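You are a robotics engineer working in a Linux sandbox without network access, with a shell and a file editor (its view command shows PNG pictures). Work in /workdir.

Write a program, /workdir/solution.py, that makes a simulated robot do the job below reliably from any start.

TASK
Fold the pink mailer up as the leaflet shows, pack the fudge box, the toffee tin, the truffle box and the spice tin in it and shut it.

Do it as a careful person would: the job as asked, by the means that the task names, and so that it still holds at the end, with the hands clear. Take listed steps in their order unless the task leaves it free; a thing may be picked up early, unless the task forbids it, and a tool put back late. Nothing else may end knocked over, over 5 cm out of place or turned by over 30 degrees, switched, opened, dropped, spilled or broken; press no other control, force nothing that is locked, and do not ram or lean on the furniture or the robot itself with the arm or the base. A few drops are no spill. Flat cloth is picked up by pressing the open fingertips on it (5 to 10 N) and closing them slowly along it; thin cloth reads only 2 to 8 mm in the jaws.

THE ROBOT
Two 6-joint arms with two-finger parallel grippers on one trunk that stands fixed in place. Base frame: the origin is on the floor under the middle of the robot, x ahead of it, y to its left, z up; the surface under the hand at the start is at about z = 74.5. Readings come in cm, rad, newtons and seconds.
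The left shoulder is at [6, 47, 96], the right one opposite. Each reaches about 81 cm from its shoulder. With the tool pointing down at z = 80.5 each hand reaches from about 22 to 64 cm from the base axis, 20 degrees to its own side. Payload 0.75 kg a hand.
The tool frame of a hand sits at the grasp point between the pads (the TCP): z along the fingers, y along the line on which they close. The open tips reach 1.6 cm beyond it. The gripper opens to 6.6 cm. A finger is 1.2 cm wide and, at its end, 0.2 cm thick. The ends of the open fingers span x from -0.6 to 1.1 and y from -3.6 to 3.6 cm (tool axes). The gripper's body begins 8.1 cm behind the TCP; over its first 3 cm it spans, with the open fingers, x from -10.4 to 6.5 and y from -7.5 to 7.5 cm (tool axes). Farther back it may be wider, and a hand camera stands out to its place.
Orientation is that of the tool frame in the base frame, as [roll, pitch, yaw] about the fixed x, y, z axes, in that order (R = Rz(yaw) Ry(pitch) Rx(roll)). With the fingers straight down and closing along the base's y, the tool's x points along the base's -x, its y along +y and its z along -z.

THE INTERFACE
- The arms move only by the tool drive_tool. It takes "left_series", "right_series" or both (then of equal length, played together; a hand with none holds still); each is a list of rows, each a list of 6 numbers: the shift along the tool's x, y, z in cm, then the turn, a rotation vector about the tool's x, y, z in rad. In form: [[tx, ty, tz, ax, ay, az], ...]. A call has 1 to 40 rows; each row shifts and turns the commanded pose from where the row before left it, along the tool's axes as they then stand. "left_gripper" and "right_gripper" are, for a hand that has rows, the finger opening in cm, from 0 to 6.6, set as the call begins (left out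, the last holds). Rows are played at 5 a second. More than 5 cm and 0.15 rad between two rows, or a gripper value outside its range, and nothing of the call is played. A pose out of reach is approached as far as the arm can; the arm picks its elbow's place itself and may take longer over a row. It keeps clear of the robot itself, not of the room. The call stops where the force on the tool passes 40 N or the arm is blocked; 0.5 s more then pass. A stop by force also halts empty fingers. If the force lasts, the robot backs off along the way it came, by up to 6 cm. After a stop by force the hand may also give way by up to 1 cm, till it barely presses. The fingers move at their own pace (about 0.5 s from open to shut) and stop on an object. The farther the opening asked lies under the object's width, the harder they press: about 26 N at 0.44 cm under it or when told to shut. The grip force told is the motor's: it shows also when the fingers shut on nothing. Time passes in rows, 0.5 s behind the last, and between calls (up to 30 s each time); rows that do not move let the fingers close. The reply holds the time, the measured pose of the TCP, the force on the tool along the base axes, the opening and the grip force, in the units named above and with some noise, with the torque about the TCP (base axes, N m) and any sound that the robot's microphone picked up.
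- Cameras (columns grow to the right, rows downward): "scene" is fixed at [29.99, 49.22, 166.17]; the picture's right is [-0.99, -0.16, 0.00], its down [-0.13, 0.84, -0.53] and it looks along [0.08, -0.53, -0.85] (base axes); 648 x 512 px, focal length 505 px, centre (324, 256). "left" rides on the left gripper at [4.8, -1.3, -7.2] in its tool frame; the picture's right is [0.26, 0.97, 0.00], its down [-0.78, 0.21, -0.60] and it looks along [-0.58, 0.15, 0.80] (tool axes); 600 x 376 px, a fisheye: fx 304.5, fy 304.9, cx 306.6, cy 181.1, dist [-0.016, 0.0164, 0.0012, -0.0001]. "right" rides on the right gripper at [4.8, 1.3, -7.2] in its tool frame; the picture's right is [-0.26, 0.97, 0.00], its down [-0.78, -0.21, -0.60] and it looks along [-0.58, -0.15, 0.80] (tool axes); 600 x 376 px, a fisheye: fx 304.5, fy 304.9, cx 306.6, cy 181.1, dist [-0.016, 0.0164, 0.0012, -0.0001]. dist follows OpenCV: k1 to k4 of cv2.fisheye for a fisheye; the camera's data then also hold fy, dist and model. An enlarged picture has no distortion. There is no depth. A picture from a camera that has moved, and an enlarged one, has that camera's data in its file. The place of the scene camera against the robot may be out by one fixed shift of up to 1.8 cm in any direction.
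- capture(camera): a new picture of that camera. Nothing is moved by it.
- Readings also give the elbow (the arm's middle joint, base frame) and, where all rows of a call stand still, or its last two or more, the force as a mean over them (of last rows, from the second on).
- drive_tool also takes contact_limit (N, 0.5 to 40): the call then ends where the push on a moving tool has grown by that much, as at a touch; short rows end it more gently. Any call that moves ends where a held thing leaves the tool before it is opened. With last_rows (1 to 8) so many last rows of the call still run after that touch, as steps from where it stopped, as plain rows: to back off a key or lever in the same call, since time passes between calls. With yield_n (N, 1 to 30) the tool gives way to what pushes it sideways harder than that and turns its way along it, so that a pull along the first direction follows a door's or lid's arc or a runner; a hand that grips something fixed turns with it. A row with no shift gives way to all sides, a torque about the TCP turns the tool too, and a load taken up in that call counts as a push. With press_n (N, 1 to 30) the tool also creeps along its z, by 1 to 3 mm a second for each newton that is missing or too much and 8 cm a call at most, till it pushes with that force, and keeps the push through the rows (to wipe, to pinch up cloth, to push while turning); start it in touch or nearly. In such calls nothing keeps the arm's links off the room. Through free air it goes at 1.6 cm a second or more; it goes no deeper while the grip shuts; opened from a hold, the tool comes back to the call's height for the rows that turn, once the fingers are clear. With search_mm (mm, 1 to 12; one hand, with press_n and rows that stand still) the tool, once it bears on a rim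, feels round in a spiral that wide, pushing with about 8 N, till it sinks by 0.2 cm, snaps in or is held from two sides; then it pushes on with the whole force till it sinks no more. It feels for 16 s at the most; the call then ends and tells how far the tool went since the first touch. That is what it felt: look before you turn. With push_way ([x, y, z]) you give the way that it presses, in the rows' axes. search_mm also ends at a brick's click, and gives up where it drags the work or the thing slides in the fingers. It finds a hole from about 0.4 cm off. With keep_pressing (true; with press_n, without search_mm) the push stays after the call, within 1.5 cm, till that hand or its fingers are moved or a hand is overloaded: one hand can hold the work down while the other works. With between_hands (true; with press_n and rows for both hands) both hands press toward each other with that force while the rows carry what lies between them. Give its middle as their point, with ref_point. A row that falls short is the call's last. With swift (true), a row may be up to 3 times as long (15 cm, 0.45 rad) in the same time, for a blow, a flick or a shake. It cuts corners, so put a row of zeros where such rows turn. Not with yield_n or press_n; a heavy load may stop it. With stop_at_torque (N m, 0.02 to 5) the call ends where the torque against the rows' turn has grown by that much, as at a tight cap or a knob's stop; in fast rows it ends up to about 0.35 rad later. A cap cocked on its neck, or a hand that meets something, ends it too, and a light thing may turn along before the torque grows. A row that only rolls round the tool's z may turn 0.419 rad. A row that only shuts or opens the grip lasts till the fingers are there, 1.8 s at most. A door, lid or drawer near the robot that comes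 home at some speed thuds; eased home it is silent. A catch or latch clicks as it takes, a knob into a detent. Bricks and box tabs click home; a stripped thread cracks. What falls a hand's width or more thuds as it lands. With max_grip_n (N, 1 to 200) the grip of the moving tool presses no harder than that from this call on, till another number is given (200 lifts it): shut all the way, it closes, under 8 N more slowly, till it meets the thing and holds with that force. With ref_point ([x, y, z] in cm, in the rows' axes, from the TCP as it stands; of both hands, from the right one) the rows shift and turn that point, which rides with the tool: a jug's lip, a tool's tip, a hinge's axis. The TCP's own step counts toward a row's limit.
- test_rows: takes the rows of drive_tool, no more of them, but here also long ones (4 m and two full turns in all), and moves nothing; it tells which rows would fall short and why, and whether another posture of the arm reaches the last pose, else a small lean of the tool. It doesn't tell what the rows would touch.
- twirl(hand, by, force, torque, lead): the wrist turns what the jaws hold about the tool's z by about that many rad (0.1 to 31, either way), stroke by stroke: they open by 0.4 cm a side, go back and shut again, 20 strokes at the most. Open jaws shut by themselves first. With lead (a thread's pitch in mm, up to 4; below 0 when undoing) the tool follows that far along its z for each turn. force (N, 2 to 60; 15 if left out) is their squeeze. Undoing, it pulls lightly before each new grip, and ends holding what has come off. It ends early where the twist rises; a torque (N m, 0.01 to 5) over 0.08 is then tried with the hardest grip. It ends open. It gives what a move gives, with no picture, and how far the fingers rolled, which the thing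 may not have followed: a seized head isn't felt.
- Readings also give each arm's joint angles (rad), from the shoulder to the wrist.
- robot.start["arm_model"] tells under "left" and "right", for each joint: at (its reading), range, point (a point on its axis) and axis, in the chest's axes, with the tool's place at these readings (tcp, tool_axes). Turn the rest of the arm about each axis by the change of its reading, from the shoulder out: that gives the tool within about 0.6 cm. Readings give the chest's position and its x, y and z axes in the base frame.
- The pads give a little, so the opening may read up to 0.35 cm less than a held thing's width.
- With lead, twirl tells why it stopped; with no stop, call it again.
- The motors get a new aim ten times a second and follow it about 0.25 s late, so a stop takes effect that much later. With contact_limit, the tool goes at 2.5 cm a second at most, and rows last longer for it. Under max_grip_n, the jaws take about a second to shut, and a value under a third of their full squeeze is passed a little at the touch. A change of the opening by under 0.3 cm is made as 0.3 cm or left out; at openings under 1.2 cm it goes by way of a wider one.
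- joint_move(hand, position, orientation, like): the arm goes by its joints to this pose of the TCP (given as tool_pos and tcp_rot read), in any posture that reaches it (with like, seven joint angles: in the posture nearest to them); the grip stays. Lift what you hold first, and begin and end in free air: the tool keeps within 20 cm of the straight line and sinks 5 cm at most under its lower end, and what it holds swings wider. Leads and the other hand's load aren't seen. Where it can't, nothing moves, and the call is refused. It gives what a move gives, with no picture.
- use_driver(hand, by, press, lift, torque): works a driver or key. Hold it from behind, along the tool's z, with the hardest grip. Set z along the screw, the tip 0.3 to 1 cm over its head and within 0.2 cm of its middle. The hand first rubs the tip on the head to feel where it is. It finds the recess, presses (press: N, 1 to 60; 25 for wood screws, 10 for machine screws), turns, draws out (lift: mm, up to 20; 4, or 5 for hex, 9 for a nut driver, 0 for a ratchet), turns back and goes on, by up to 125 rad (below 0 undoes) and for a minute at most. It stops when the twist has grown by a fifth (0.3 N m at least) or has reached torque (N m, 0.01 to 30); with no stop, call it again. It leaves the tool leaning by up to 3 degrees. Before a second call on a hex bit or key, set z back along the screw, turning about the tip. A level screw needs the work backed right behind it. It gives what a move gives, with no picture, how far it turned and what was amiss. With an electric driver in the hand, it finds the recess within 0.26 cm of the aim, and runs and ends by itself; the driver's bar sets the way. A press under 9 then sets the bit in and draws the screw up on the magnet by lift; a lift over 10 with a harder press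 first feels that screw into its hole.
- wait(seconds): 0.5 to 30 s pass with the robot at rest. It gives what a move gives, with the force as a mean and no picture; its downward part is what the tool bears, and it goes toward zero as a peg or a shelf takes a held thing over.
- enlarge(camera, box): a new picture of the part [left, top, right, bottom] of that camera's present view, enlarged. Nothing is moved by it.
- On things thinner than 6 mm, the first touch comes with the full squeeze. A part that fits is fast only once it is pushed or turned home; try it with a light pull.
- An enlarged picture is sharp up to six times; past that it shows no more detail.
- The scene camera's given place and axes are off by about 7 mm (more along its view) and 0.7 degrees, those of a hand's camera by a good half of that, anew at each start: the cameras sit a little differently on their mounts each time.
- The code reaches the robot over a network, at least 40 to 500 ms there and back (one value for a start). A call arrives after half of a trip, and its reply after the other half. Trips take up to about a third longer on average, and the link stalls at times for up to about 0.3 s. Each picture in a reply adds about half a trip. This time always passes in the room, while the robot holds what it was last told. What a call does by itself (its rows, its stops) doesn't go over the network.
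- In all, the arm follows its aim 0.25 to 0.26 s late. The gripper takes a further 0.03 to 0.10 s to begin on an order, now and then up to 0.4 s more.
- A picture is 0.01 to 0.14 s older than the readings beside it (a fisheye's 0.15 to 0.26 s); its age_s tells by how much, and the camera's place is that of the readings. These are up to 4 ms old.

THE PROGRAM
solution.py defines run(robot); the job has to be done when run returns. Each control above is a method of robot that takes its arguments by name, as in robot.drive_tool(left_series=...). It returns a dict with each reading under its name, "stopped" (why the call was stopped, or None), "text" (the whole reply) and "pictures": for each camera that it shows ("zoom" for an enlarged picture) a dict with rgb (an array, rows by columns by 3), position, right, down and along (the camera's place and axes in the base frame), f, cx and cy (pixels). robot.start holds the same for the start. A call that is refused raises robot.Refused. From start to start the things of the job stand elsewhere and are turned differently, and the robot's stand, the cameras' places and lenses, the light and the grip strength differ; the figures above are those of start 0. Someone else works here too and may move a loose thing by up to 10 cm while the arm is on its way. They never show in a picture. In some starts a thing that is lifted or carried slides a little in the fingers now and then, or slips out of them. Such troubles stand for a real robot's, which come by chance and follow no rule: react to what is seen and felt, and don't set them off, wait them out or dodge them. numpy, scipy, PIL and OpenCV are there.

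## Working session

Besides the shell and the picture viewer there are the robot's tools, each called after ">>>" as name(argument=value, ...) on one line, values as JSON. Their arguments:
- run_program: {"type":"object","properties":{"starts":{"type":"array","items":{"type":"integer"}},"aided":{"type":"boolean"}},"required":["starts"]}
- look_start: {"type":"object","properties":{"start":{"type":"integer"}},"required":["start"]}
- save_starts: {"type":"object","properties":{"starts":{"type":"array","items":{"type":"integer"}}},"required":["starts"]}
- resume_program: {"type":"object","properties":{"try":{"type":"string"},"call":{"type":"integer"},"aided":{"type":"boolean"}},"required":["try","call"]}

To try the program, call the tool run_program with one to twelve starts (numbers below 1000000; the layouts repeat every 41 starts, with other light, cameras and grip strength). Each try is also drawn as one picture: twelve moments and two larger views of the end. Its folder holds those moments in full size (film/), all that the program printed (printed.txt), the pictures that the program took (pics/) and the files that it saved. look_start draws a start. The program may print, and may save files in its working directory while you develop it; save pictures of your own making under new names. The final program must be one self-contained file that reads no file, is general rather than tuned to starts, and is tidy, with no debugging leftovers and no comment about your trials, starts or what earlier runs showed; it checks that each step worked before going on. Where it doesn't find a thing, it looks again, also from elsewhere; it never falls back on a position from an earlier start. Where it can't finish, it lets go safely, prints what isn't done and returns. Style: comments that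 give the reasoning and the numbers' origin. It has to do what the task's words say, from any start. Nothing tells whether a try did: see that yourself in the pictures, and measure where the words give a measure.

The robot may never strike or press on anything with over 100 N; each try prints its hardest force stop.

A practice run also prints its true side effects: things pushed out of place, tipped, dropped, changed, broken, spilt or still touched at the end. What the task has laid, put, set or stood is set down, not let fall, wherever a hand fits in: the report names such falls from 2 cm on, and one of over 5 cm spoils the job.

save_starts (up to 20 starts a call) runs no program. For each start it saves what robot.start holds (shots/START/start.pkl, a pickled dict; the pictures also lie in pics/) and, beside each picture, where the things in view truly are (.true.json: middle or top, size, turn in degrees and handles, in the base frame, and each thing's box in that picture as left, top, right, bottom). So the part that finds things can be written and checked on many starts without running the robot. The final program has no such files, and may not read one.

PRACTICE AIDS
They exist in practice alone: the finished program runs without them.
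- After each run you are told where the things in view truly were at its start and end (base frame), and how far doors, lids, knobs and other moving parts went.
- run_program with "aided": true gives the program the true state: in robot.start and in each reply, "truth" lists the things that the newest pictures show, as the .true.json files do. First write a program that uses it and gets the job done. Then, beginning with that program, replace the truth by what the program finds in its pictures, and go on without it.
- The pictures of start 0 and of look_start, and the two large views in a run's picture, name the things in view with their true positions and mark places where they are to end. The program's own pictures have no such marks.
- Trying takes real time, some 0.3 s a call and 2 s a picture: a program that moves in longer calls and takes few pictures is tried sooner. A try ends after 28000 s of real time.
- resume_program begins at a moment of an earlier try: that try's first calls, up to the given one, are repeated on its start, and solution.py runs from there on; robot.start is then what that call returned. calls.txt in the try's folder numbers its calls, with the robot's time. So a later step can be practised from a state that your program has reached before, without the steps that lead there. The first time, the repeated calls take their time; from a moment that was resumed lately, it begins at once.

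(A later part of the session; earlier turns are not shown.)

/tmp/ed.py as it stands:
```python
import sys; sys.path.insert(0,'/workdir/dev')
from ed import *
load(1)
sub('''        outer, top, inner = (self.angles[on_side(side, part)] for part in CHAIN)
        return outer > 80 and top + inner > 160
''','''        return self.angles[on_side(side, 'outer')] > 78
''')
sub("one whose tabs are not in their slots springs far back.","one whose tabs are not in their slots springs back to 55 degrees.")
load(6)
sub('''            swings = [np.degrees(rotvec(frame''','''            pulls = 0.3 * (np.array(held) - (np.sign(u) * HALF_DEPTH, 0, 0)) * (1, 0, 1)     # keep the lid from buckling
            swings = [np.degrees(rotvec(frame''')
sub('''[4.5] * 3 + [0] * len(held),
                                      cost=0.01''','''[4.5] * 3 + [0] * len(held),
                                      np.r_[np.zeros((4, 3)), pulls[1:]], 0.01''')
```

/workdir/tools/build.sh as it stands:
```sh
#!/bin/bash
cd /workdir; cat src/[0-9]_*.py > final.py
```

```bash
cd /workdir; wc -l src/*.py; ls runs | tail -12; cat tools/stub.sh; cat dev/ed.py
```

```text
   376 src/1_geometry.py
   272 src/2_vision.py
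   111 src/3_items.py
   352 src/4_motion.py
   163 src/5_look.py
   480 src/6_fold.py
   225 src/7_close.py
  1979 total
131_start3
131_start7
132_start0
132_start12
132_start15
132_start3
132_start7
132_start9
133_start0
133_start15
133_start7
133_start9
#!/bin/bash
# usage: stub.sh "config kwargs"
cd /workdir; tools/build.sh
cat > solution.py <<EOF
import sys; sys.path.insert(0,'/workdir/dev')
for m in ('final','wrap'): sys.modules.pop(m,None)
from wrap import *
def run(robot): main(robot,$1)
EOF
def load(n):
    global s,p
    import glob
    p=glob.glob(f'/workdir/src/{n}_*.py')[0] if isinstance(n,int) else n; s=open(p).read()
def sub(a,b,c=1):
    global s
    assert s.count(a)>=1,a
    s=s.replace(a,b,c); open(p,'w').write(s)
def between(a,b,new):
    global s
    i=s.index(a); j=s.index(b,i) if b else len(s); s=s[:i]+new+s[j:]; open(p,'w').write(s)
```

```bash
cd /workdir; cat src/1_geometry.py
```

```text
"""Folds the pink mailer, packs the two boxes and the two tins in it and shuts it.

The mailer is kept as a model of hinged panels that is fitted to the hand cameras' pictures after
every move. Each move is laid out in the mailer's own frame, checked in the pictures and done again
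if it has not taken. Lengths are in cm, forces in N, joints in rad and all other angles in degrees.
"""
import itertools
import re
from collections import namedtuple

import cv2
import numpy as np
from scipy.ndimage import map_coordinates
from scipy.spatial import cKDTree
from scipy.spatial.transform import Rotation

X, Y, Z = np.eye(3)
TABLE = 74.5
SLAB_FACE, SLAB_BOTTOM, SLAB_TOP = 17.35, 76.0, 81.3    # the plate that the arms stand on
DOWN = np.diag([-1.0, 1.0, -1.0])                       # fingers down, closing along y
OPEN = 6.6


class Setback(Exception):
    """A move could not be carried through; the hands withdraw and it may be done again."""


class GiveUp(Exception):
    """The job cannot be finished."""


# ---------------------------------------------------------------------------------- geometry

def unit(vector):
    return np.asarray(vector, float) / np.linalg.norm(vector)


def rot(axis, degrees):
    x, y, z = unit(axis)
    cross, angle = np.array([[0, -z, y], [z, 0, -x], [-y, x, 0]]), np.radians(degrees)
    return np.eye(3) + np.sin(angle) * cross + (1 - np.cos(angle)) * cross @ cross


def spin(axis, angle):
    """Rotations about the axis 0, 1 or 2 by an array of angles in rad."""
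    out, i, j = np.zeros(np.shape(angle) + (3, 3)), (axis + 1) % 3, (axis + 2) % 3
    out[..., axis, axis] = 1
    out[..., i, i] = out[..., j, j] = np.cos(angle)
    out[..., j, i], out[..., i, j] = np.sin(angle), -np.sin(angle)
    return out


def rotvec(matrix):
    return Rotation.from_matrix(matrix).as_rotvec()


def matrix_of(vector):
    return Rotation.from_rotvec(vector).as_matrix()


def tool_axes(z, y):
    """Tool axes with the fingers along z, closing as nearly along y as may be."""
    z = unit(z)
    y = unit(y - z * (z @ y))
    return np.c_[np.cross(y, z), y, z]


def pieces(start, end, step, turn):
    """Number of equal pieces, none longer than step or turning more than turn, between two poses."""
    length = np.linalg.norm(end[0] - start[0]) / step
    return max(1, int(np.ceil(max(length, np.linalg.norm(rotvec(start[1].T @ end[1])) / turn))))


def between(start, end, count):
    """Positions and axes of count poses that lead evenly from start to end."""
    share = np.arange(1, count + 1)[:, None] / count
    return start[0] + share * (end[0] - start[0]), start[1] @ matrix_of(share * rotvec(start[1].T @ end[1]))


def twists(axes, points=None):
    """Motions as rows (velocity of the origin, spin): shifts along the axes or turns about them."""
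    axes = np.atleast_2d(axes)
    return np.c_[axes, 0 * axes] if points is None else np.c_[np.cross(points, axes), axes]


def edge_points(outline, step):
    """Points along a closed outline with the direction of their edge."""
    points, directions = [], []
    for a, b in zip(outline, np.roll(outline, -1, 0)):
        count = max(1, round(np.linalg.norm(b - a) / step))
        points += [a + (b - a) * (i + 0.5) / count for i in range(count)]
        directions += [unit(b - a)] * count
    return np.array(points), np.array(directions)


# -------------------------------------------------------------------------------------- arms

# From the robot's arm model. The third of its seven joints stays at zero, which leaves six.
UPPER_ARM, ELBOW_BEND, FOREARM, WRIST_TO_TCP = 30.585, 0.196, 30.0, 19.98
JOINT_LOW = np.array([-3.05, -1.82, ELBOW_BEND + 0.15, -3.05, 0.12, -3.05])   # short of a straight elbow or wrist
JOINT_HIGH = np.array([3.05, 1.22, 3.11, 3.05, 2.2, 3.05])
JOINT_STIFFNESS = np.array([160, 200, 200, 50, 150, 8.0])   # N m per rad, measured by pressing on the table


def shoulder(side):
    return np.array([6.0, 47.0 * side, 96.0])


def chain(side, q):
    """Tool position, tool axes, elbow, wrist and the six joint axes at the joint angles q (..., 6)."""
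    base = spin(2, q[..., 0])
    fore = base @ spin(1, q[..., 1] + q[..., 2])
    rolled = fore @ spin(2, q[..., 3])
    tool = rolled @ spin(1, q[..., 4]) @ spin(2, q[..., 5])
    elbow = shoulder(side) + UPPER_ARM * (base @ spin(1, q[..., 1] + ELBOW_BEND))[..., 2]
    wrist = elbow + FOREARM * fore[..., 2]
    axes = [base[..., 2], base[..., 1], base[..., 1], fore[..., 2], rolled[..., 1], tool[..., 2]]
    return wrist + WRIST_TO_TCP * tool[..., 2], tool, elbow, wrist, np.stack(axes, -2)


def pose_of(side, q):
    return chain(side, q)[:2]


def joint_twists(side, q):
    _, _, elbow, wrist, axes = chain(side, q)
    return twists(axes, np.array([shoulder(side), shoulder(side), elbow, wrist, wrist, wrist]))


def joints_for(side, position, axes):
    """Joint angles, elbow up, for tool poses (..., 3) and (..., 3, 3)."""
    reach = position - WRIST_TO_TCP * axes[..., 2] - shoulder(side)
    out, bearing = np.hypot(reach[..., 0], reach[..., 1]), np.arctan2(reach[..., 1], reach[..., 0])
    cosine = (out ** 2 + reach[..., 2] ** 2 - UPPER_ARM ** 2 - FOREARM ** 2) / (2 * UPPER_ARM * FOREARM)
    elbow = np.arccos(np.clip(cosine, -1, 1))
    upper = np.arctan2(out, reach[..., 2]) - np.arctan2(FOREARM * np.sin(elbow), UPPER_ARM + FOREARM * np.cos(elbow))
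    wrist = np.swapaxes(spin(2, bearing) @ spin(1, upper + elbow), -1, -2) @ axes
    return np.stack([bearing, upper - ELBOW_BEND, elbow + ELBOW_BEND, np.arctan2(wrist[..., 1, 2], wrist[..., 0, 2]),
                     np.arccos(np.clip(wrist[..., 2, 2], -1, 1)), np.arctan2(wrist[..., 2, 1], -wrist[..., 2, 0])], -1)


def joint_margin(q):
    return np.minimum(q - JOINT_LOW, JOINT_HIGH - q).min(-1)


def loaded(side, q, force, point):
    """Aims at which the soft joints, held at q (n, 6), press with the tool point with these forces."""
    def place(angles):
        position, axes = pose_of(side, angles)
        return position + axes @ point

    metres_per_rad = (place(q[:, None] + 1e-5 * np.eye(6)) - place(q)[:, None]) * 1e3
    return q + (metres_per_rad * np.broadcast_to(force, (len(q), 3))[:, None]).sum(2) / JOINT_STIFFNESS


def tip(finger=0, opening=0.0):
    """Tool point at the end of the finger on the +y (1) or -y (-1) side, or of both when shut."""
    return np.array([0.25, finger * (opening / 2 + 0.06), 1.6])


def lean(side, tilt, bearing=90, roll=0):
    """Tool axes for a hand that leans by tilt: to the given side at bearing 90, toward -x at 0."""
    return rot(Z, side * (90 - bearing)) @ rot(X, -side * tilt) @ DOWN @ rot(Z, side * roll)


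def hand_balls(side, opening):
    """The hand as balls (x, y, z, radius) in tool axes; the sizes are read off its pictures."""
    finger = ((1.2, (0.2,), 0.35, 0.45), (2.4, (-0.45, 0.6), 0.7, 0.55), (3.6, (-0.9, 0.8), 1.0, 0.7),
              (5.0, (-1.4, 1.0), 1.35, 0.9), (6.8, (-2, 0, 1.6), 1.7, 1.05), (8.3, (-1, 1), 1.7, 1.1))
    fingers = [(x, sign * (opening / 2 + y), 1.6 - back, radius)
               for sign in (1, -1) for back, xs, y, radius in finger for x in xs]
    rail = [(x, y, -8.7, 1.6) for x in (-0.8, 0.8) for y in np.linspace(-6.4, 6.4, 7)]
    bracket = [(-9.3, -0.8, -11.3, 2.3), (-9.3, 0.8, -11.3, 2.3), (-7.6, 0, -12.7, 2.5), (-4.5, 0, -12.2, 1.6)]
    camera = [(5.3, -1.3 * side, -8, 1.5), (3.3, -side, -9, 1.2)]
    return np.array(fingers + rail + bracket + camera + [(0, 0, -12, 3.3), (0, 0, -16, 3.3), (0, 0, -20, 3.6)])


def arm_balls(side, q, opening):
    """Centres (n, balls, 3) and radii of the balls of hand and forearm at the joint angles q (n, 6)."""
    position, axes, elbow, wrist, _ = chain(side, q)
    hand = hand_balls(side, opening)
    forearm = wrist[:, None] + np.linspace(0.15, 1, 6)[:, None] * (elbow - wrist)[:, None]
    centres = position[:, None] + hand[:, :3] @ np.swapaxes(axes, 1, 2)
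    return np.concatenate([centres, forearm], 1), np.r_[hand[:, 3], np.full(6, 4.0)]


def ball_gap(centres, radii, others, other_radii):
    """Least gap between each of n sets of balls (n, a, 3) and the set others (b, 3)."""
    middle = others.mean(0)
    a, b = (centres - middle).astype(np.float32), (others - middle).astype(np.float32)
    distance = np.sqrt(np.maximum((a ** 2).sum(-1)[..., None] + (b ** 2).sum(-1) - 2 * a @ b.T, 0))
    return ((distance - other_radii).min(-1) - radii).min(-1)


# ------------------------------------------------------------------------------- the mailer

# The flat blank, measured in pictures from above. Its frame lies in the middle of the floor's
# underside: u toward the lid, v to the left, w up. A panel has a parent, a point of its crease,
# the direction in which it extends from the crease, and an outline; it folds upward.
CARD = 0.3
HALF_DEPTH, WALL_HEIGHT, LID_LENGTH = 5.65, 5.85, 10.92
LID_ROOT = HALF_DEPTH + WALL_HEIGHT
FLAP_ROOT = LID_ROOT + LID_LENGTH
CHAIN = ('outer', 'top', 'inner')        # the three panels of a side wall


def on_side(side, part):
    return ('left ' if side > 0 else 'right ') + part


def cut_blank():
    def mirrored(outline):
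        return [(u, -v) for u, v in outline[::-1]]

    ear = [(6.0, 9.0), (11.27, 9.0), (11.09, 11.77), (9.69, 14.23), (6.4, 14.23), (6.0, 13.83)]
    middle = {
        'floor': (None, 0, 0, [(5.65, 9.3), (-5.65, 9.3)]),
        'front': ('floor', -HALF_DEPTH, -1, [(-5.65, 9), (-11.48, 9), (-11.48, 1.05), (-10.74, 0.74), (-10.43, 0.01)]),
        'back': ('floor', HALF_DEPTH, 1, [(11.5, 9.0), (5.65, 9.0)]),
        'lid': ('back', LID_ROOT, 1, [(22.42, 8.15), (11.5, 8.15)]),
        'flap': ('lid', FLAP_ROOT, 1, [(27.65, 5.6), (27.48, 6.4), (27, 7.1), (26.3, 7.57), (25.5, 7.73), (22.42, 7.73)])}
    lateral = {
        'outer': ('floor', 9.3, [(-5.65, 9.3), (5.65, 9.3), (5.82, 9.9), (5.82, 15.1), (-5.82, 15.1), (-5.82, 9.9)]),
        'top': ('outer', 15.1, [(-5.4, 15.1), (5.4, 15.1), (5.37, 15.8), (-5.37, 15.8)]),
        'inner': ('top', 15.8, [(-5.37, 15.8), (5.37, 15.8), (5.08, 21.35), (-5.08, 21.35)]),
        'back ear': ('back', 9.0, ear),
        'front ear': ('front', 9.0, [(-u, v) for u, v in ear[::-1]]),
        'wing': ('lid', 8.15, [(11.75, 8.15), (21.75, 8.15), (20.08, 13.05), (16.4, 13.05), (15.0, 12.25),
                               (13.8, 11.4), (12.9, 10.57), (12.25, 9.75), (11.85, 8.93)])}
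    panels = {name: (parent, u * X, way * X, np.array(half + mirrored(half)))
              for name, (parent, u, way, half) in middle.items()}
    for side, (name, (parent, v, outline)) in itertools.product((1, -1), lateral.items()):
        panels[on_side(side, name)] = (on_side(side, parent) if parent in lateral else parent, side * v * Y, side * Y,
                                       np.array(outline if side > 0 else mirrored(outline)))
    return panels


PANELS = cut_blank()
NAMES = list(PANELS)
CREASES = NAMES[1:]
PARENT = [NAMES.index(PANELS[name][0] or name) for name in NAMES]
CREASE_POINT = np.array([PANELS[name][1] + CARD / 2 * Z for name in NAMES])
CREASE_AXIS = np.array([np.cross(PANELS[name][2], Z) for name in NAMES])
PANEL_BOX = np.array([[PANELS[name][3].min(0), PANELS[name][3].max(0)] for name in NAMES])
SLOTS = [np.array([(1.8, 8.42), (4.16, 8.42), (4.16, 8.89), (1.8, 8.89)]) * (a, b) for a in (1, -1) for b in (1, -1)]


def ancestry():
    """[i, j] tells whether the panel i turns with the crease of the panel j."""
    moves = np.eye(len(NAMES), dtype=bool)
    for i, parent in enumerate(PARENT):
        moves[i] |= moves[parent]
    return moves


def blank_chart():
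    """The number of the panel (-1 for none) under each square millimetre of the flat blank."""
    chart = np.full((600, 600), -1, np.int32)
    for i, name in enumerate(NAMES):
        cv2.fillPoly(chart, [np.round(PANELS[name][3][:, ::-1] * 10 + 300).astype(np.int32)], i)
    return chart


MOVES_WITH, CHART = ancestry(), blank_chart()


def panel_at(points):
    cells = np.clip(np.nan_to_num(points[..., :2]) * 10 + 300.5, 0, 599).astype(int)
    return CHART[cells[..., 0], cells[..., 1]]


def blank_edges():
    """Samples of all outlines: panel, point, direction, outward direction, and crease (0 if cut)."""
    columns = []
    loops = [(i, PANELS[name][3], 1) for i, name in enumerate(NAMES)] + [(0, slot, -1) for slot in SLOTS]
    for i, outline, sense in loops:
        points, along = edge_points(outline, 0.5)
        outward = along[:, ::-1] * (1, -1) * sense * np.sign(cv2.contourArea(outline.astype(np.float32), True))
        beyond = panel_at(points + 0.15 * outward)
        joined = (np.take(PARENT, beyond) == i) | (beyond == PARENT[i])
        crease = np.where((beyond >= 0) & joined & (sense > 0), np.maximum(beyond, i), 0)
        tabs = (np.abs(points[:, 1]) > 21.3) & (np.abs(np.abs(points[:, 0]) - 3) < 1.1)
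        columns.append([part[~tabs] for part in (np.full(len(points), i), points, along, outward, crease)])
    return [np.concatenate(part) for part in zip(*columns)]


def blank_outlines():
    """Corners of all panels with points between them (a fisheye bends lines): panel, point, starts."""
    outlines = [np.concatenate([np.linspace(a, b, int(np.linalg.norm(b - a) / 3) + 1, endpoint=False)
                                for a, b in zip(PANELS[name][3], np.roll(PANELS[name][3], -1, 0))]) for name in NAMES]
    counts = [len(outline) for outline in outlines]
    return np.repeat(np.arange(len(NAMES)), counts), np.concatenate(outlines), np.cumsum(counts)[:-1]


EDGE_PANEL, EDGE_POINT, EDGE_ALONG, EDGE_OUT, EDGE_CREASE = blank_edges()
OUTLINE_PANEL, OUTLINE_POINT, OUTLINE_STARTS = blank_outlines()
Edges = namedtuple('Edges', 'panel points pixels normals bare weights')     # bare: no card lies behind it


def panel_frames(angles):
    """Axes and origins that take each panel from the flat blank to its place in the mailer's frame."""
    turns = matrix_of(CREASE_AXIS * np.radians([angles.get(name, 0.0) for name in NAMES])[:, None])
    shifts = CREASE_POINT - np.einsum('kij,kj->ki', turns, CREASE_POINT)
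    for i in range(1, len(NAMES)):
        shifts[i] = shifts[PARENT[i]] + turns[PARENT[i]] @ shifts[i]
        turns[i] = turns[PARENT[i]] @ turns[i]
    return turns, shifts


def card_point(panel, angles, point):
    """Where a point given on the flat blank comes to lie when the creases stand at these angles."""
    turns, shifts = panel_frames(angles)
    return turns[NAMES.index(panel)] @ np.array(point, float) + shifts[NAMES.index(panel)]


class Mailer:
    """Place, heading and crease angles of the mailer."""

    def __init__(self, x, y, yaw, angles=()):
        self.origin, self.yaw, self.axes = np.array([x, y, TABLE]), yaw, rot(Z, yaw)
        self.angles = {**dict.fromkeys(CREASES, 0.0), **dict(angles)}

    def vector(self):
        return np.r_[self.origin[:2], self.yaw, [self.angles[name] for name in CREASES]]

    @staticmethod
    def from_vector(vector):
        return Mailer(*vector[:3], zip(CREASES, vector[3:]))

    def folded(self, angles):
        return Mailer(*self.origin[:2], self.yaw, {**self.angles, **angles})

    def is_locked(self, side):
        """Whether this side wall is rolled in; one whose tabs are not in their slots springs back to 55 degrees."""
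        return self.angles[on_side(side, 'outer')] > 78

    def trued(self):
        """With the locked side walls square, and the ears that are hidden in them too."""
        return self.folded({on_side(side, part): 90.0 for side in (1, -1) if self.is_locked(side)
                            for part in (*CHAIN, 'back ear', 'front ear')})

    def frames(self):
        turns, shifts = panel_frames(self.angles)
        return self.axes @ turns, self.origin + shifts @ self.axes.T

    def twists(self):
        """The motion for a change of each number of the vector by one."""
        turns, shifts = self.frames()
        axes = np.einsum('kij,kj->ki', turns, CREASE_AXIS)[1:]
        points = (np.einsum('kij,kj->ki', turns, CREASE_POINT) + shifts)[1:]
        return np.r_[twists([X, Y]), np.radians(twists(np.r_[[Z], axes], np.r_[[self.origin], points]))]

    def to_base(self, points):
        return self.origin + np.asarray(points, float) @ self.axes.T

    def tool_pose(self, points, axes, tips):
        """Poses in the base frame that put the tool points tips at points of the mailer's frame."""
        return self.to_base(points - np.einsum('...ij,...j->...i', axes, tips)), self.axes @ axes

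    def rim(self):
        """Points along the panels' outlines, on their undersides."""
        turns, shifts = self.frames()
        return np.einsum('nij,nj->ni', turns[EDGE_PANEL, :, :2], EDGE_POINT) + shifts[EDGE_PANEL]

    def gap(self, points):
        """Distance of points from the nearest panel, each taken as its bounding rectangle."""
        least = np.full(points.shape[:-1], 99.0)
        for name, turn, shift, (low, high) in zip(NAMES, *self.frames(), PANEL_BOX):
            local = (points - shift) @ turn
            beside = np.maximum(np.maximum(low - local[..., :2], local[..., :2] - high), 0)
            if name.endswith('wing'):       # its rear corner is cut away
                beside[..., 0] = np.maximum(beside[..., 0], 0.7 * (np.abs(local[..., 1]) - local[..., 0] + 2.5))
            least = np.minimum(least, np.sqrt((beside ** 2).sum(-1) + (local[..., 2] - CARD / 2) ** 2) - CARD / 2)
        return least
```

```bash
cd /workdir; sed -n 1,420p src/6_fold.py
```

```text
# ----------------------------------------------------------------------------------- folding

# A crease springs back to about half of the angle that it was bent to, so each is bent well past
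# its place. Way points are given for the left side and mirrored.
FLOOR_SPOTS = np.array([(1, -3), (3, -3), (3, -7), (-3.5, -7)])
AT_SLAB = SLAB_FACE + HALF_DEPTH + CARD / 2             # x of the mailer when its back wall lies against the slab
SHOULDER_DOWN, SHOULDER_PLAY = np.eye(6)[1], 0.045      # rad between the aims at which it sinks and rises
PRY_HOVER, PRY_HEIGHT = np.array([1.1, 0.7]), 3.2       # beside an edge and above the table, clear of the hand's error
# Tilt, lean along the edge and swivel of the hand in the two goes of a pry.
PRY_STYLES = (((20, 15, 12), (40, 15, 15)), ((13, 20, 25), (33, 10, 10)), ((13, 10, 10), (25, 20, 15)))


def scoop(out, tilt, along, finger):
    """Axes of an open hand whose given finger lies toward out and lowest, leaning along the edge too."""
    level = np.c_[finger * np.cross(Z, out), finger * out, -Z]
    return rot(out, -along) @ rot(np.cross(Z, out), tilt) @ level


def from_front(tilt, lean_about_u=0):
    """Closing along v and leaning toward the front wall, the camera's bracket away from the lid."""
    return rot(X, -lean_about_u) @ rot(Y, -tilt) @ DOWN @ rot(Z, 180)


def chain_of(side, angles):
    return {on_side(side, part): angle for part, angle in zip(CHAIN, angles)}


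class Folder(Eyes):
    """The moves that make a tray of the flat blank."""

    place = None

    def angle(self, part, side=0):
        return self.mailer.angles[on_side(side, part) if side else part]

    def point(self, panel, angles, point):
        return card_point(panel, {**self.mailer.angles, **angles}, point)

    def until(self, done, move, failure, tries=5):
        """Makes the move and looks, till it is seen to be done."""
        self.caution = 0.0
        for attempt in range(tries):
            if done():
                return
            self.attempt = attempt
            try:
                move()
            except Setback as setback:
                print('Trying again:', setback)
                self.recover()
            self.look()
        if not done():
            raise GiveUp(failure)

    def recover(self):
        """Opens the fingers off whatever they pinch and draws the hands back."""
        for arm in self.arms:
            arm.load_radius = 0.0
            try:
                self.play({arm: arm.q[None]}, {arm: arm.opening + 1.5}, max_grip_n=200)
                self.withdraw([arm], back=5, up=1)
            except Setback:
                pass

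    def either_hand(self, planner):
        """The better of the two hands' plans; the hands take turns at being favoured."""
        return min((planner(arm) for arm in self.arms),
                   key=lambda plan: plan.cost + 0.3 * (plan.arm is self.arms[self.attempt // 2 % 2]) * (self.attempt > 1))

    def release(self, plan):
        if plan.holder is not None:
            self.withdraw([self.other(plan.arm)], up=3)

    def perform(self, plan, step):
        self.begin(plan)
        self.follow({plan.arm: plan.stroke}, step)
        self.release(plan)

    # Getting under the flat card.

    def pry_plan(self, arm, u, v, shape, spots):
        """Two goes at an edge: the first leaves it a little off the table, so that the second, with the
        finger laid flatter, slides under it."""
        edge, out, strokes = np.array([u, v * arm.side, 0]), arm.side * Y, []
        points = edge + [1.5 * out + 3 * Z, PRY_HOVER @ (out, Z), PRY_HEIGHT * Z - 1.6 * out]
        for (i, styles), finger, way in itertools.product(enumerate(PRY_STYLES), (1, -1), (1, -1)):
            axes = [rot(Z, way * swivel) @ scoop(out, tilt, way * along, finger) for tilt, along, swivel in styles]
            corners = [tip(finger, grip) - 0.5 * np.sign(each[2, 0]) * X for each in axes for grip in (OPEN, OPEN, 3.6)]
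            strokes.append(Stroke([*points, *points], np.repeat(axes, 3, 0), corners, OPEN,
                                  cost=0.2 * ((i - self.attempt) % len(PRY_STYLES))))
        return self.plan(arm, strokes, [{}, {}, shape] * 2, pressers(arm.side, spots), bare=7.2, sink=1.3)

    def pry(self, plan, span):
        self.begin(plan)
        self.lift_edge(plan.arm, plan.stroke[:2], span, PRY_HEIGHT)
        self.approach({plan.arm: plan.stroke[3:]})
        self.lift_edge(plan.arm, plan.stroke[3:5], span, PRY_HEIGHT - 1)
        self.release(plan)

    def lift_edge(self, arm, stroke, span, height):
        """Lifts a flat panel, span from its crease, by friction on its cut edge.

        The lower corner of one finger is set on the table and closed against the edge with a weak grip,
        which keeps the push even while the hand rises along the edge's arc. The table's pressure is dosed
        with the shoulder joint alone, since friction hides such small forces from the readings.
        """
        out = self.mailer.axes @ (arm.side * Y)

        def corner(q):
            """How far the finger's corner is beside the edge and above the table."""
            position, axes = pose_of(arm.side, q)
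            return np.array([out, Z]) @ (position + axes @ stroke.tips[0] - self.mailer.to_base(stroke.points[1])) + PRY_HOVER

        self.follow({arm: stroke}, 1)
        lead = arm.commanded - arm.measured
        slack, sinking = lead[1], (corner(arm.q) - corner(arm.q + 1e-3 * SHOULDER_DOWN))[1] / 1e-3
        touch = np.outer(np.linspace(0.25, 1, 4), SHOULDER_DOWN) * (corner(arm.q)[1] + 0.55) / sinking
        self.play({arm: arm.commanded + arm.errors[:6] + touch}, raw=True)
        position, axes = arm.pose()
        inward = np.linspace(arm.q, joints_for(arm.side, position - max(corner(arm.q)[0] - 0.3, 0) * out, axes), 4)
        self.play({arm: inward + lead + 0.002 * SHOULDER_DOWN}, {arm: 1.6}, hold=3, raw=True, max_grip_n=4.5)
        lead = (arm.commanded - arm.measured) * (1 - SHOULDER_DOWN)
        self.play({arm: [arm.q + lead + (slack + 0.004) * SHOULDER_DOWN]}, hold=0, raw=True)
        lead = (arm.commanded - arm.measured) * (1 - SHOULDER_DOWN) + (slack - SHOULDER_PLAY) * SHOULDER_DOWN
        (position, axes), rise = arm.pose(), np.linspace(0, height, int(height / 0.35) + 1)[:, None]
        arc = joints_for(arm.side, position + 1.15 * rise * Z - (span - np.sqrt(span ** 2 - rise ** 2)) * out, axes)
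        self.play({arm: np.r_[[arm.q + 0.015 * SHOULDER_DOWN], arc] + lead}, hold=0, raw=True)
        position, axes = arm.pose()
        self.play({arm: arm.line([(position + 1.5 * (out + Z), axes)], 1)}, {arm: OPEN}, hold=0, max_grip_n=200)

    def tilt_plan(self, arm, part, u, root, course, spots):
        """Pinches a raised wing or ear at u and swings the stiffer panel that carries it off the table.

        course gives rows of the creases' angles, each with the share of its bend that the part then keeps.
        """
        side, panel, strokes = arm.side, on_side(arm.side, part), []
        index, course = NAMES.index(panel), [({}, 1), *course]
        entry = np.array([self.point(panel, {panel: self.angle(panel) - 15}, (u, side * (root + out), -0.8)) for out in (8.5, 7.4, 3.5)])
        entry[:, 2] = np.maximum(entry[:, 2], (2.5, 0.45, 0.45))
        for bend in (45, 53, 61):
            shapes = [{**angles, panel: share * bend} for angles, share in course]
            frames = [panel_frames({**self.mailer.angles, **shape})[0] for shape in shapes]
            held = [self.point(panel, shape, (u, side * (root + 2.3), CARD / 2)) for shape in shapes]
            pulls = 0.3 * (np.array(held) - (np.sign(u) * HALF_DEPTH, 0, 0)) * (1, 0, 1)     # keep the lid from buckling
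            swings = [np.degrees(rotvec(frame[PARENT[index]] @ frames[0][PARENT[index]].T)[1]) for frame in frames]
            for swivel, slip in itertools.product(range(-40, 41, 10), (0, 0.3, 0.6)):       # the pads can turn on the card
                axes = [frames[0][PARENT[index]] @ lean(side, 44) @ rot(Y, swivel)] * 3
                axes += [frame[index] @ lean(side, 89) @ rot(Y, swivel - slip * swing) for frame, swing in zip(frames, swings)]
                strokes.append(Stroke([*entry, *held], axes, [tip(side, 4.5)] * 3 + [tip()] * len(held), [4.5] * 3 + [0] * len(held),
                                      np.r_[np.zeros((4, 3)), pulls[1:]], 0.01 * (abs(swivel) + bend - 45 + slip * np.abs(swings).max())))
        return self.plan(arm, strokes, [{}] * 3 + shapes, pressers(side, spots), bare=6)

    def tilt(self, plan):
        self.begin(plan)
        self.follow({plan.arm: plan.stroke[:4]}, 0.8, hold=2)
        if plan.arm.opening < 0.08:
            raise Setback('the card is not between the fingers')
        self.follow({plan.arm: plan.stroke[3:]})
        self.let_go([plan.arm], 3.5, back=6)
        self.release(plan)

    def lift_by(self, part, u, root, rim, course, pry_spots, tilt_spots, rests, shift):
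        """The next move toward getting a panel off the table by one of its two wings or ears, which reach
        from root to rim. rests are the angles at which its creases and, last, that part then stay. Where the
        hands have no room or reach, the mailer is first slid by shift along x."""
        def is_raised(arm):
            return self.point(on_side(arm.side, part), {}, (u, rim * arm.side, 0))[2] > 0.7

        def planner(arm):
            tilting = self.tilt_plan(arm, part, u, root, course, tilt_spots)
            if is_raised(arm):
                return tilting._replace(cost=tilting.cost - 0.1 * self.angle(part, arm.side))
            prying = self.pry_plan(arm, u, rim, {on_side(arm.side, part): 40}, pry_spots)
            return prying._replace(cost=prying.cost + tilting.cost + 1)

        plan = self.either_hand(planner)
        if plan.cost > 12:
            self.drag(self.free_place([self.mailer.origin[0] + shift]))
        elif is_raised(plan.arm):
            self.hopes = {**rests[0], on_side(plan.arm.side, part): rests[1]}
            self.tilt(plan)
        else:
            self.hopes = {on_side(plan.arm.side, part): 22}
            self.pry(plan, rim - root)

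    def lift_lid(self):
        """On the way the wing is straightened and the lid bent back a little, out of the side walls' way."""
        course = [({'back': max(back, self.angle('back')), 'lid': lid}, share) for back, lid, share in
                  ((20, 0, 1), (40, 0, 0.8), (62, 0, 0.4), (85, 0, 0), (105, 0, -0.3), (128, -5, -0.5), (90, -22, -0.5), (62, -8, -0.15))]
        self.lift_by('wing', 17.8, 8.15, 13.05, course, [(17.6, v) for v in (3, 0, -3, -6)] + [(14, -3)],
                     [(3, -3), (-3.5, -7), (3, -12), (2, -17.5)], ({'back': 45, 'lid': 4}, -4), -3)

    def raise_back_wall(self):
        self.until(lambda: self.angle('back') > 35 and max(self.angle('wing', 1), self.angle('wing', -1)) < 9,
                   self.lift_lid, 'the lid does not stay up', 10)

    # Front wall and ears.

    def free_place(self, depths):
        """The place at one of these x that is most nearly central and square to the robot, with a clear way
        there and with room for the fingers beyond the side walls."""
        start = self.mailer.vector()[:3]
        outline = np.r_[(self.mailer.rim()[::5] - self.mailer.origin) @ self.mailer.axes, [(0, 23.5, 0.5), (0, -23.5, 0.5)]]

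        def cost(place):
            gaps = self.room.gap(np.array([Mailer(*pose).to_base(outline) for pose in np.linspace(start, place, 5)[1:]]))
            return (crowding(gaps[-1].min() - 1) + crowding(gaps.min()) + 20 * (gaps < 0.3).mean()
                    + np.abs(place - (depths[0], 0, 0)) @ (0.05, 0.02, 0.04))

        return min(np.array(list(itertools.product(depths, range(-12, 9, 2), range(-10, 11, 5)))), key=cost)

    def drag(self, place):
        """Both hands press on the flat side walls and slide the mailer."""
        there, spots = Mailer(*place, self.mailer.angles), {}
        for arm in self.arms:
            options = pressers(-arm.side, [(1, -17.5), (4, -17.5)])
            costs = sum(self.rate(arm, options, [{}], 2.2, 0, mailer)[0] for mailer in (self.mailer, there))
            spots[arm] = self.descent(options[costs.argmin()], 10)
        self.approach(spots)
        self.follow(spots, 0.8)
        pull = 3 * unit(there.origin - self.mailer.origin + 1e-6 * Z) - 10 * Z
        self.play({arm: loaded(arm.side, self.carried(arm, spot, place, 0.8, 2.3), pull, tip()) for arm, spot in spots.items()})
        self.mailer = there
        self.withdraw(self.arms, up=3)

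    def carried(self, arm, stroke, place, step=1.0, turn=5.0):
        """Rows in which the hand keeps the stroke's last pose on the mailer while that goes to place."""
        start = self.mailer.vector()[:3]
        count = int(max(np.linalg.norm((place - start)[:2]) / step, abs(place[2] - start[2]) / turn)) + 2
        poses = [stroke.pose(Mailer(*pose), -1) for pose in np.linspace(start, place, count)]
        return joints_for(arm.side, *(np.array(part) for part in zip(*poses)))

    def settle(self):
        """Brings the mailer far enough from the slab for a hand at its front wall."""
        self.place = self.free_place((36.5, 38))
        self.until(lambda: self.is_settled(1), lambda: self.drag(self.place), 'the mailer does not slide to its working place')

    def is_settled(self, leeway):
        return (np.abs(self.mailer.vector()[:3] - self.place - (0.7 * leeway, 0, 0)) < leeway * np.array((2, 3, 6))).all()

    def settled(self, move):
        """The move, unless the pushes so far have shifted the mailer so that it has to be slid back first."""
        return lambda: move() if self.is_settled(1.5) else self.drag(self.place)

    def bend_front_plan(self, arm):
        """One open finger hooks under the front wall's edge and pushes the wall over."""
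        front, v = self.angle('front'), 2.8 * arm.side
        below = min(1.7, self.point('front', {}, (-11.48, v, 0))[2] - 0.4)

        def under(angle):
            return self.point('front', {'front': angle}, (-11.48, v, 0)) + (0.22 * below + 0.25, 0, -0.97 * below)

        swings = [front] + [swing for swing in range(25, 122, 12) if swing > front + 5]
        points = [under(front) + (-1.3, 0, 2), under(front) - 1.2 * X]
        points += [under(swing) if swing < 77 else self.point('front', {'front': swing}, (-9.9, v, 0)) for swing in swings]
        points += [self.point('front', {'front': swing}, (-9.9, v, -0.8)) for swing in (95, 70, 50)] + [(-10.3, v, 8)]
        shapes = [{'front': swing} for swing in (front, front, *swings, 95, 70, 56, 56)]
        strokes = [Stroke(points, scoop(-X, tilt, along, finger), tip(finger, OPEN), OPEN, cost=0.1 * (tilt < 10))
                   for finger in (1, -1) for along in range(-30, 31, 10) for tilt in (13, 7)]
        return self.plan(arm, strokes, shapes, pressers(arm.side, [(3, 0), (3, -3), (3, -7)]), bare=7.2)

    def lift_front(self):
        if self.angle('front') > 9:
            self.hopes = {'front': 47}
            self.perform(self.either_hand(self.bend_front_plan), 1.1)
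        else:
            self.lift_by('front ear', -8.4, 9.0, 14.23, [({'front': front}, 1) for front in (15, 31, 46, 23)],
                         FLOOR_SPOTS, FLOOR_SPOTS, ({'front': 10}, 26), 2)

    def raise_front_wall(self):
        self.until(lambda: self.angle('front') > 40, self.settled(self.lift_front), 'the front wall does not stay up', 10)

    def fold_ear(self, arm, part):
        """The shut fingers come behind an ear and push it round till it lies against its wall."""
        side, ear, sense = arm.side, on_side(arm.side, part), 1 if part == 'back ear' else -1
        now = self.mailer.angles[ear]
        # Angle, height on the wall, distance from the ear's crease, distance behind it.
        table = [(now, 3.2, 8, 2), (now, 3.2, 4, 1.6)]
        table += [(swing, np.interp(swing, (20, 100), (3, 1.7)), np.interp(swing, (60, 110), (3.8, 4.3)), 0.2)
                  for swing in np.linspace(now + 5, 170, 9)]
        table += [(swing, 2, 4.3, 0.2) for swing in (130, 100, 70)] + [(60, 4, 8, 1.5)]
        points = [self.point(ear, {ear: swing}, (sense * (HALF_DEPTH + up), side * (9 + out), -behind)) for swing, up, out, behind in table]
        shapes = [{ear: max(row[0], 85) if i > 10 else row[0]} for i, row in enumerate(table)]
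        strokes = [Stroke(points, [lean(side, tilt, 90 + sense * np.interp(row[0], (30, 150), (first, then)), roll) for row in table])
                   for tilt in (52, 40, 30) for first in (0, 15) for then in (0, -20, -40) for roll in (0, 90, -90)]
        self.hopes = {ear: 85, part.split()[0]: self.angle(part.split()[0])}
        self.perform(self.plan(arm, strokes, shapes, pressers(side, [(0, -3), (0, -7), (2, -13)])), 1.2)

    def fold_ears(self):
        for arm, part in itertools.product(self.arms, ('back ear', 'front ear')):
            self.until(lambda: self.angle(part, arm.side) > 68, self.settled(lambda: self.fold_ear(arm, part)),
                       'an ear does not stay folded', 7)

    # Side walls.

    def side_plan(self, arm, u, table, holders, angles=()):
        """The shut fingers' way behind a side wall; table has their v and w and the three creases."""
        points = np.c_[np.full(len(table), u), np.array(table)[:, :2] * (arm.side, 1)]
        strokes = [Stroke(points, lean(arm.side, tilt, bearing, roll), cost=0.01 * abs(tilt - 44))
                   for tilt in (37, 44, 51) for bearing in (60, 75, 90) for roll in (0, 180)]
        return self.plan(arm, strokes, [{**dict(angles), **chain_of(arm.side, row[2:])} for row in table], holders, bare=6)

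    def curl_side(self, arm):
        """Curls up the rim of a flat side wall. To let the fingers under it, the other hand rocks the tray
        on its back crease by 18 degrees; at last it draws back the tray, which creeps away when let go."""
        holder = self.other(arm)
        holds = [Stroke([(-HALF_DEPTH, 0, 2.1)], lean(holder.side, tilt, 90, roll), cost=0.004 * tilt) for tilt in (5, 15, 25) for roll in (90, -90)]
        plan = self.side_plan(arm, -1.5, [(24, 2.5, 0, 0, 0), (23, 0.5, 0, 0, 0), (20.3, 0.5, 4, 4, 6), (19, 1.9, 8, 6, 14), (17.5, 4, 12, 12, 25),
                                          (15.5, 5.5, 15, 15, 50), (18, 4.5, 8, 8, 30), (23, 5, 5, 0, 24)], holds, {'front': 90})
        point, axes = plan.holder.points[0], plan.holder.axes[0]
        rock = Stroke([point, point + (0.1, 0, 1.8), point + (0.55, 0, 3.5)], axes)
        self.hopes = {'front': 49, **chain_of(arm.side, (5, 1, 24))}
        self.grasp(holder, self.front_grasp(0, axes))
        self.approach({arm: plan.stroke})
        self.follow({holder: rock})
        self.follow({arm: plan.stroke[:3]}, 0.8)
        self.follow({holder: rock[::-1]}, hold=0)
        self.push([holder], -7 * Z, hold=0)
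        self.follow({arm: plan.stroke[2:]}, 1)
        self.withdraw([arm], back=4)
        self.carry(holder, plan.holder, self.place - 1.2 * X)
        self.let_go([holder], OPEN)

    def swing_side(self, arm):
        """Bends a side wall in over the floor, pushing below its curled rim, which would only roll up. It has to
        stay steep: once front and back wall stand, the ears pin a flat wall down, whereas a steep one pushes them in."""
        arc = [(15.1, 1.35, 20), (13.9, 2.8, 33), (12.1, 4.15, 58), (9.3, 4.85, 92), (6.4, 3.8, 128), (10, 4.5, 85), (13.5, 4, 53), (20, 5, 53)]
        table = [(*row, 1, 24) for row in [(23.5, 2.5, 5), (19, 0.7, 5), (16.3, 0.5, 10), *arc]]
        self.hopes = chain_of(arm.side, (55, 1, 24))
        self.perform(self.side_plan(arm, 0, table, pressers(arm.side, [(0, -3), (0, -6), (-3, -3), (3, -3)])), 1.1)

    def lift_side(self, arm):
        if sum(self.angle(part, arm.side) for part in CHAIN) < 18:
            self.curl_side(arm)
        else:
            self.swing_side(arm)

    def raise_sides(self):
        for arm in self.arms:
            self.until(lambda: self.angle('outer', arm.side) > 38, lambda: self.lift_side(arm), 'a side wall does not come up', 7)

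    def front_grasp(self, v, axes):
        """The stroke that takes the front wall between the fingers and stands it upright."""
        u = min(self.point('front', {}, (-11.5, v, 0))[0] + 2, -HALF_DEPTH)
        w = 3.4 if any(item.packed for item in self.room.items) else 2.1
        return Stroke([(u, v, w) - 6.5 * axes[:, 2], (u, v, w), (-HALF_DEPTH, v, w)], axes, grips=(OPEN, OPEN, 0))

    @staticmethod
    def pinch(point, axes, opening):
        return Stroke([point - 6 * axes[:, 2], point, point], axes, grips=(opening, opening, 0))

    def grasp(self, arm, stroke):
        self.approach({arm: stroke}, park=True)
        self.follow({arm: stroke[:2]}, 1.5)
        self.follow({arm: stroke[1:]}, 0.6, hold=3)
        if not 0.08 < arm.opening < 1.6:
            raise Setback('the wall is not between the fingers')

    def carry(self, arm, stroke, place):
        self.play({arm: self.carried(arm, stroke, place)})
        self.mailer = Mailer(*place, self.mailer.angles)

    def carry_margin(self, arm, stroke, place):
        rows = self.carried(arm, stroke, place)
        return joint_margin(rows).min() if np.abs(np.diff(rows, axis=0)).max() < 1 else -1

    def nearest_turn(self, yaw):
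        return self.mailer.yaw + (yaw - self.mailer.yaw + 180) % 360 - 180

    def turn(self, x, yaw):
        """Slides the mailer by its front wall to x on the middle line, turned to yaw."""
        near = self.nearest_turn(yaw)
        options = [(arm, self.front_grasp(v, lean(1, 0, 90, roll)), np.array([x, 0, goal]))
                   for arm in self.arms for v in (-4, 4) for roll in (90, -90) for goal in (near - 360, near, near + 360)
                   if abs(goal - self.mailer.yaw) < 230]
        arm, stroke, place = max(options, key=lambda option: self.carry_margin(*option))
        self.hopes = {'front': self.angle('front')}
        self.grasp(arm, stroke)
        self.carry(arm, stroke, place)
        self.let_go([arm], OPEN)

    def turn_to(self, x, yaw, within):
        self.until(lambda: (np.abs(self.mailer.vector()[:3] - (x, 0, self.nearest_turn(yaw))) < within).all(),
                   lambda: self.turn(x, yaw), 'the mailer cannot be turned')

    def roll_in(self, arm, side, midway):
        """Raises a side wall, rolls its inner half over the ears and squeezes the tabs into their slots.

        Of the two creases beside the narrow top, the one that gives first takes all of the bend, and the tabs
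        only reach the slots if they share it. So the hand, tilted and barely open, first bends the outer one: its
        lower fingertip slides down the outer wall and thereby guides the upper one onto the top. Then it opens,
        stands up and folds the inner wall; the squeeze comes low down, where it swings the tabs home.
        """
        top, inner = self.angle('top', side), self.angle('inner', side)
        over = 5.6 if top + inner > 70 else 6.2         # a wall that has been rolled before stands lower
        # The lower fingertip's u, v and w, tilt, opening, push inward and downward, and the three creases.
        table = np.array([
            (-0.5, 21, 3.3, 50, 1.7, 0, 0, 53, top, inner), (-0.5, 14.3, 3.3, 50, 1.7, 0, 0, 53, top, inner),
            (-0.5, 12.4, 4.3, 50, 1.7, 2, 0, 70, top, inner), (-0.5, 11.2, 5.1, 50, 1.7, 2, 0, 83, top, inner),
            (-0.5, 10.7, over, 50, 1.7, 3, 0, 90, top, inner), (-0.5, 9.45, 5.5, 50, 1.7, 5, 3, 90, 55, inner),
            (-0.5, 9.45, 4.7, 50, 1.7, 4, 12, 90, 95, inner), (0.5, 9.45, 4.8, 48, 3.7, 3, 0, 90, 52, inner),
            (1.6, 9.4, 4.05, 30, 3.7, 3, 0, 90, 75, 30), (1.6, 9.4, 3.6, 14, 3.7, 3, 0, 90, 90, 35), (1.6, 9.4, 3.1, 3, 3.7, 2, 0, 90, 90, 45),
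            (1.6, 9.4, 2.8, 0, 3, 1, 0, 90, 90, 55), (1.6, 9.4, 0.9, 0, 3, 1, 0, 90, 90, 65), (1.6, 9.4, 1.2, 0, 1, 0, 0, 90, 88, 88)])
        tilts, grips, inward, downward = table[:, 3:7].T
        strokes = [Stroke(table[:, :3] * (1, side, 1),
                          [from_front(np.interp(tilt, (10, 32), (last, first)), side * tilt) for tilt in tilts],
                          [tip(-side, grip) for grip in grips], grips, np.c_[0 * tilts, -side * inward, -downward],
                          0.01 * (abs(last - first) + first))
                   for first in (0, 7, 14, 21, 28) for last in (21, 28, 35)]
        stroke = self.plan(arm, strokes, [chain_of(side, row[7:]) for row in table], bare=9.5, beside=self.other(arm).q).stroke
        self.hopes = chain_of(side, (90, 85, 95))
        self.approach({arm: stroke})
        self.follow({arm: stroke[:4]}, 1)
        midway()
        self.follow({arm: stroke[3:7]}, 0.4, hold=2)
        self.follow({arm: stroke[6:]}, 1)
        self.set_grip([arm], 0, hold=4)
        self.let_go([arm], 4, back=8)
```

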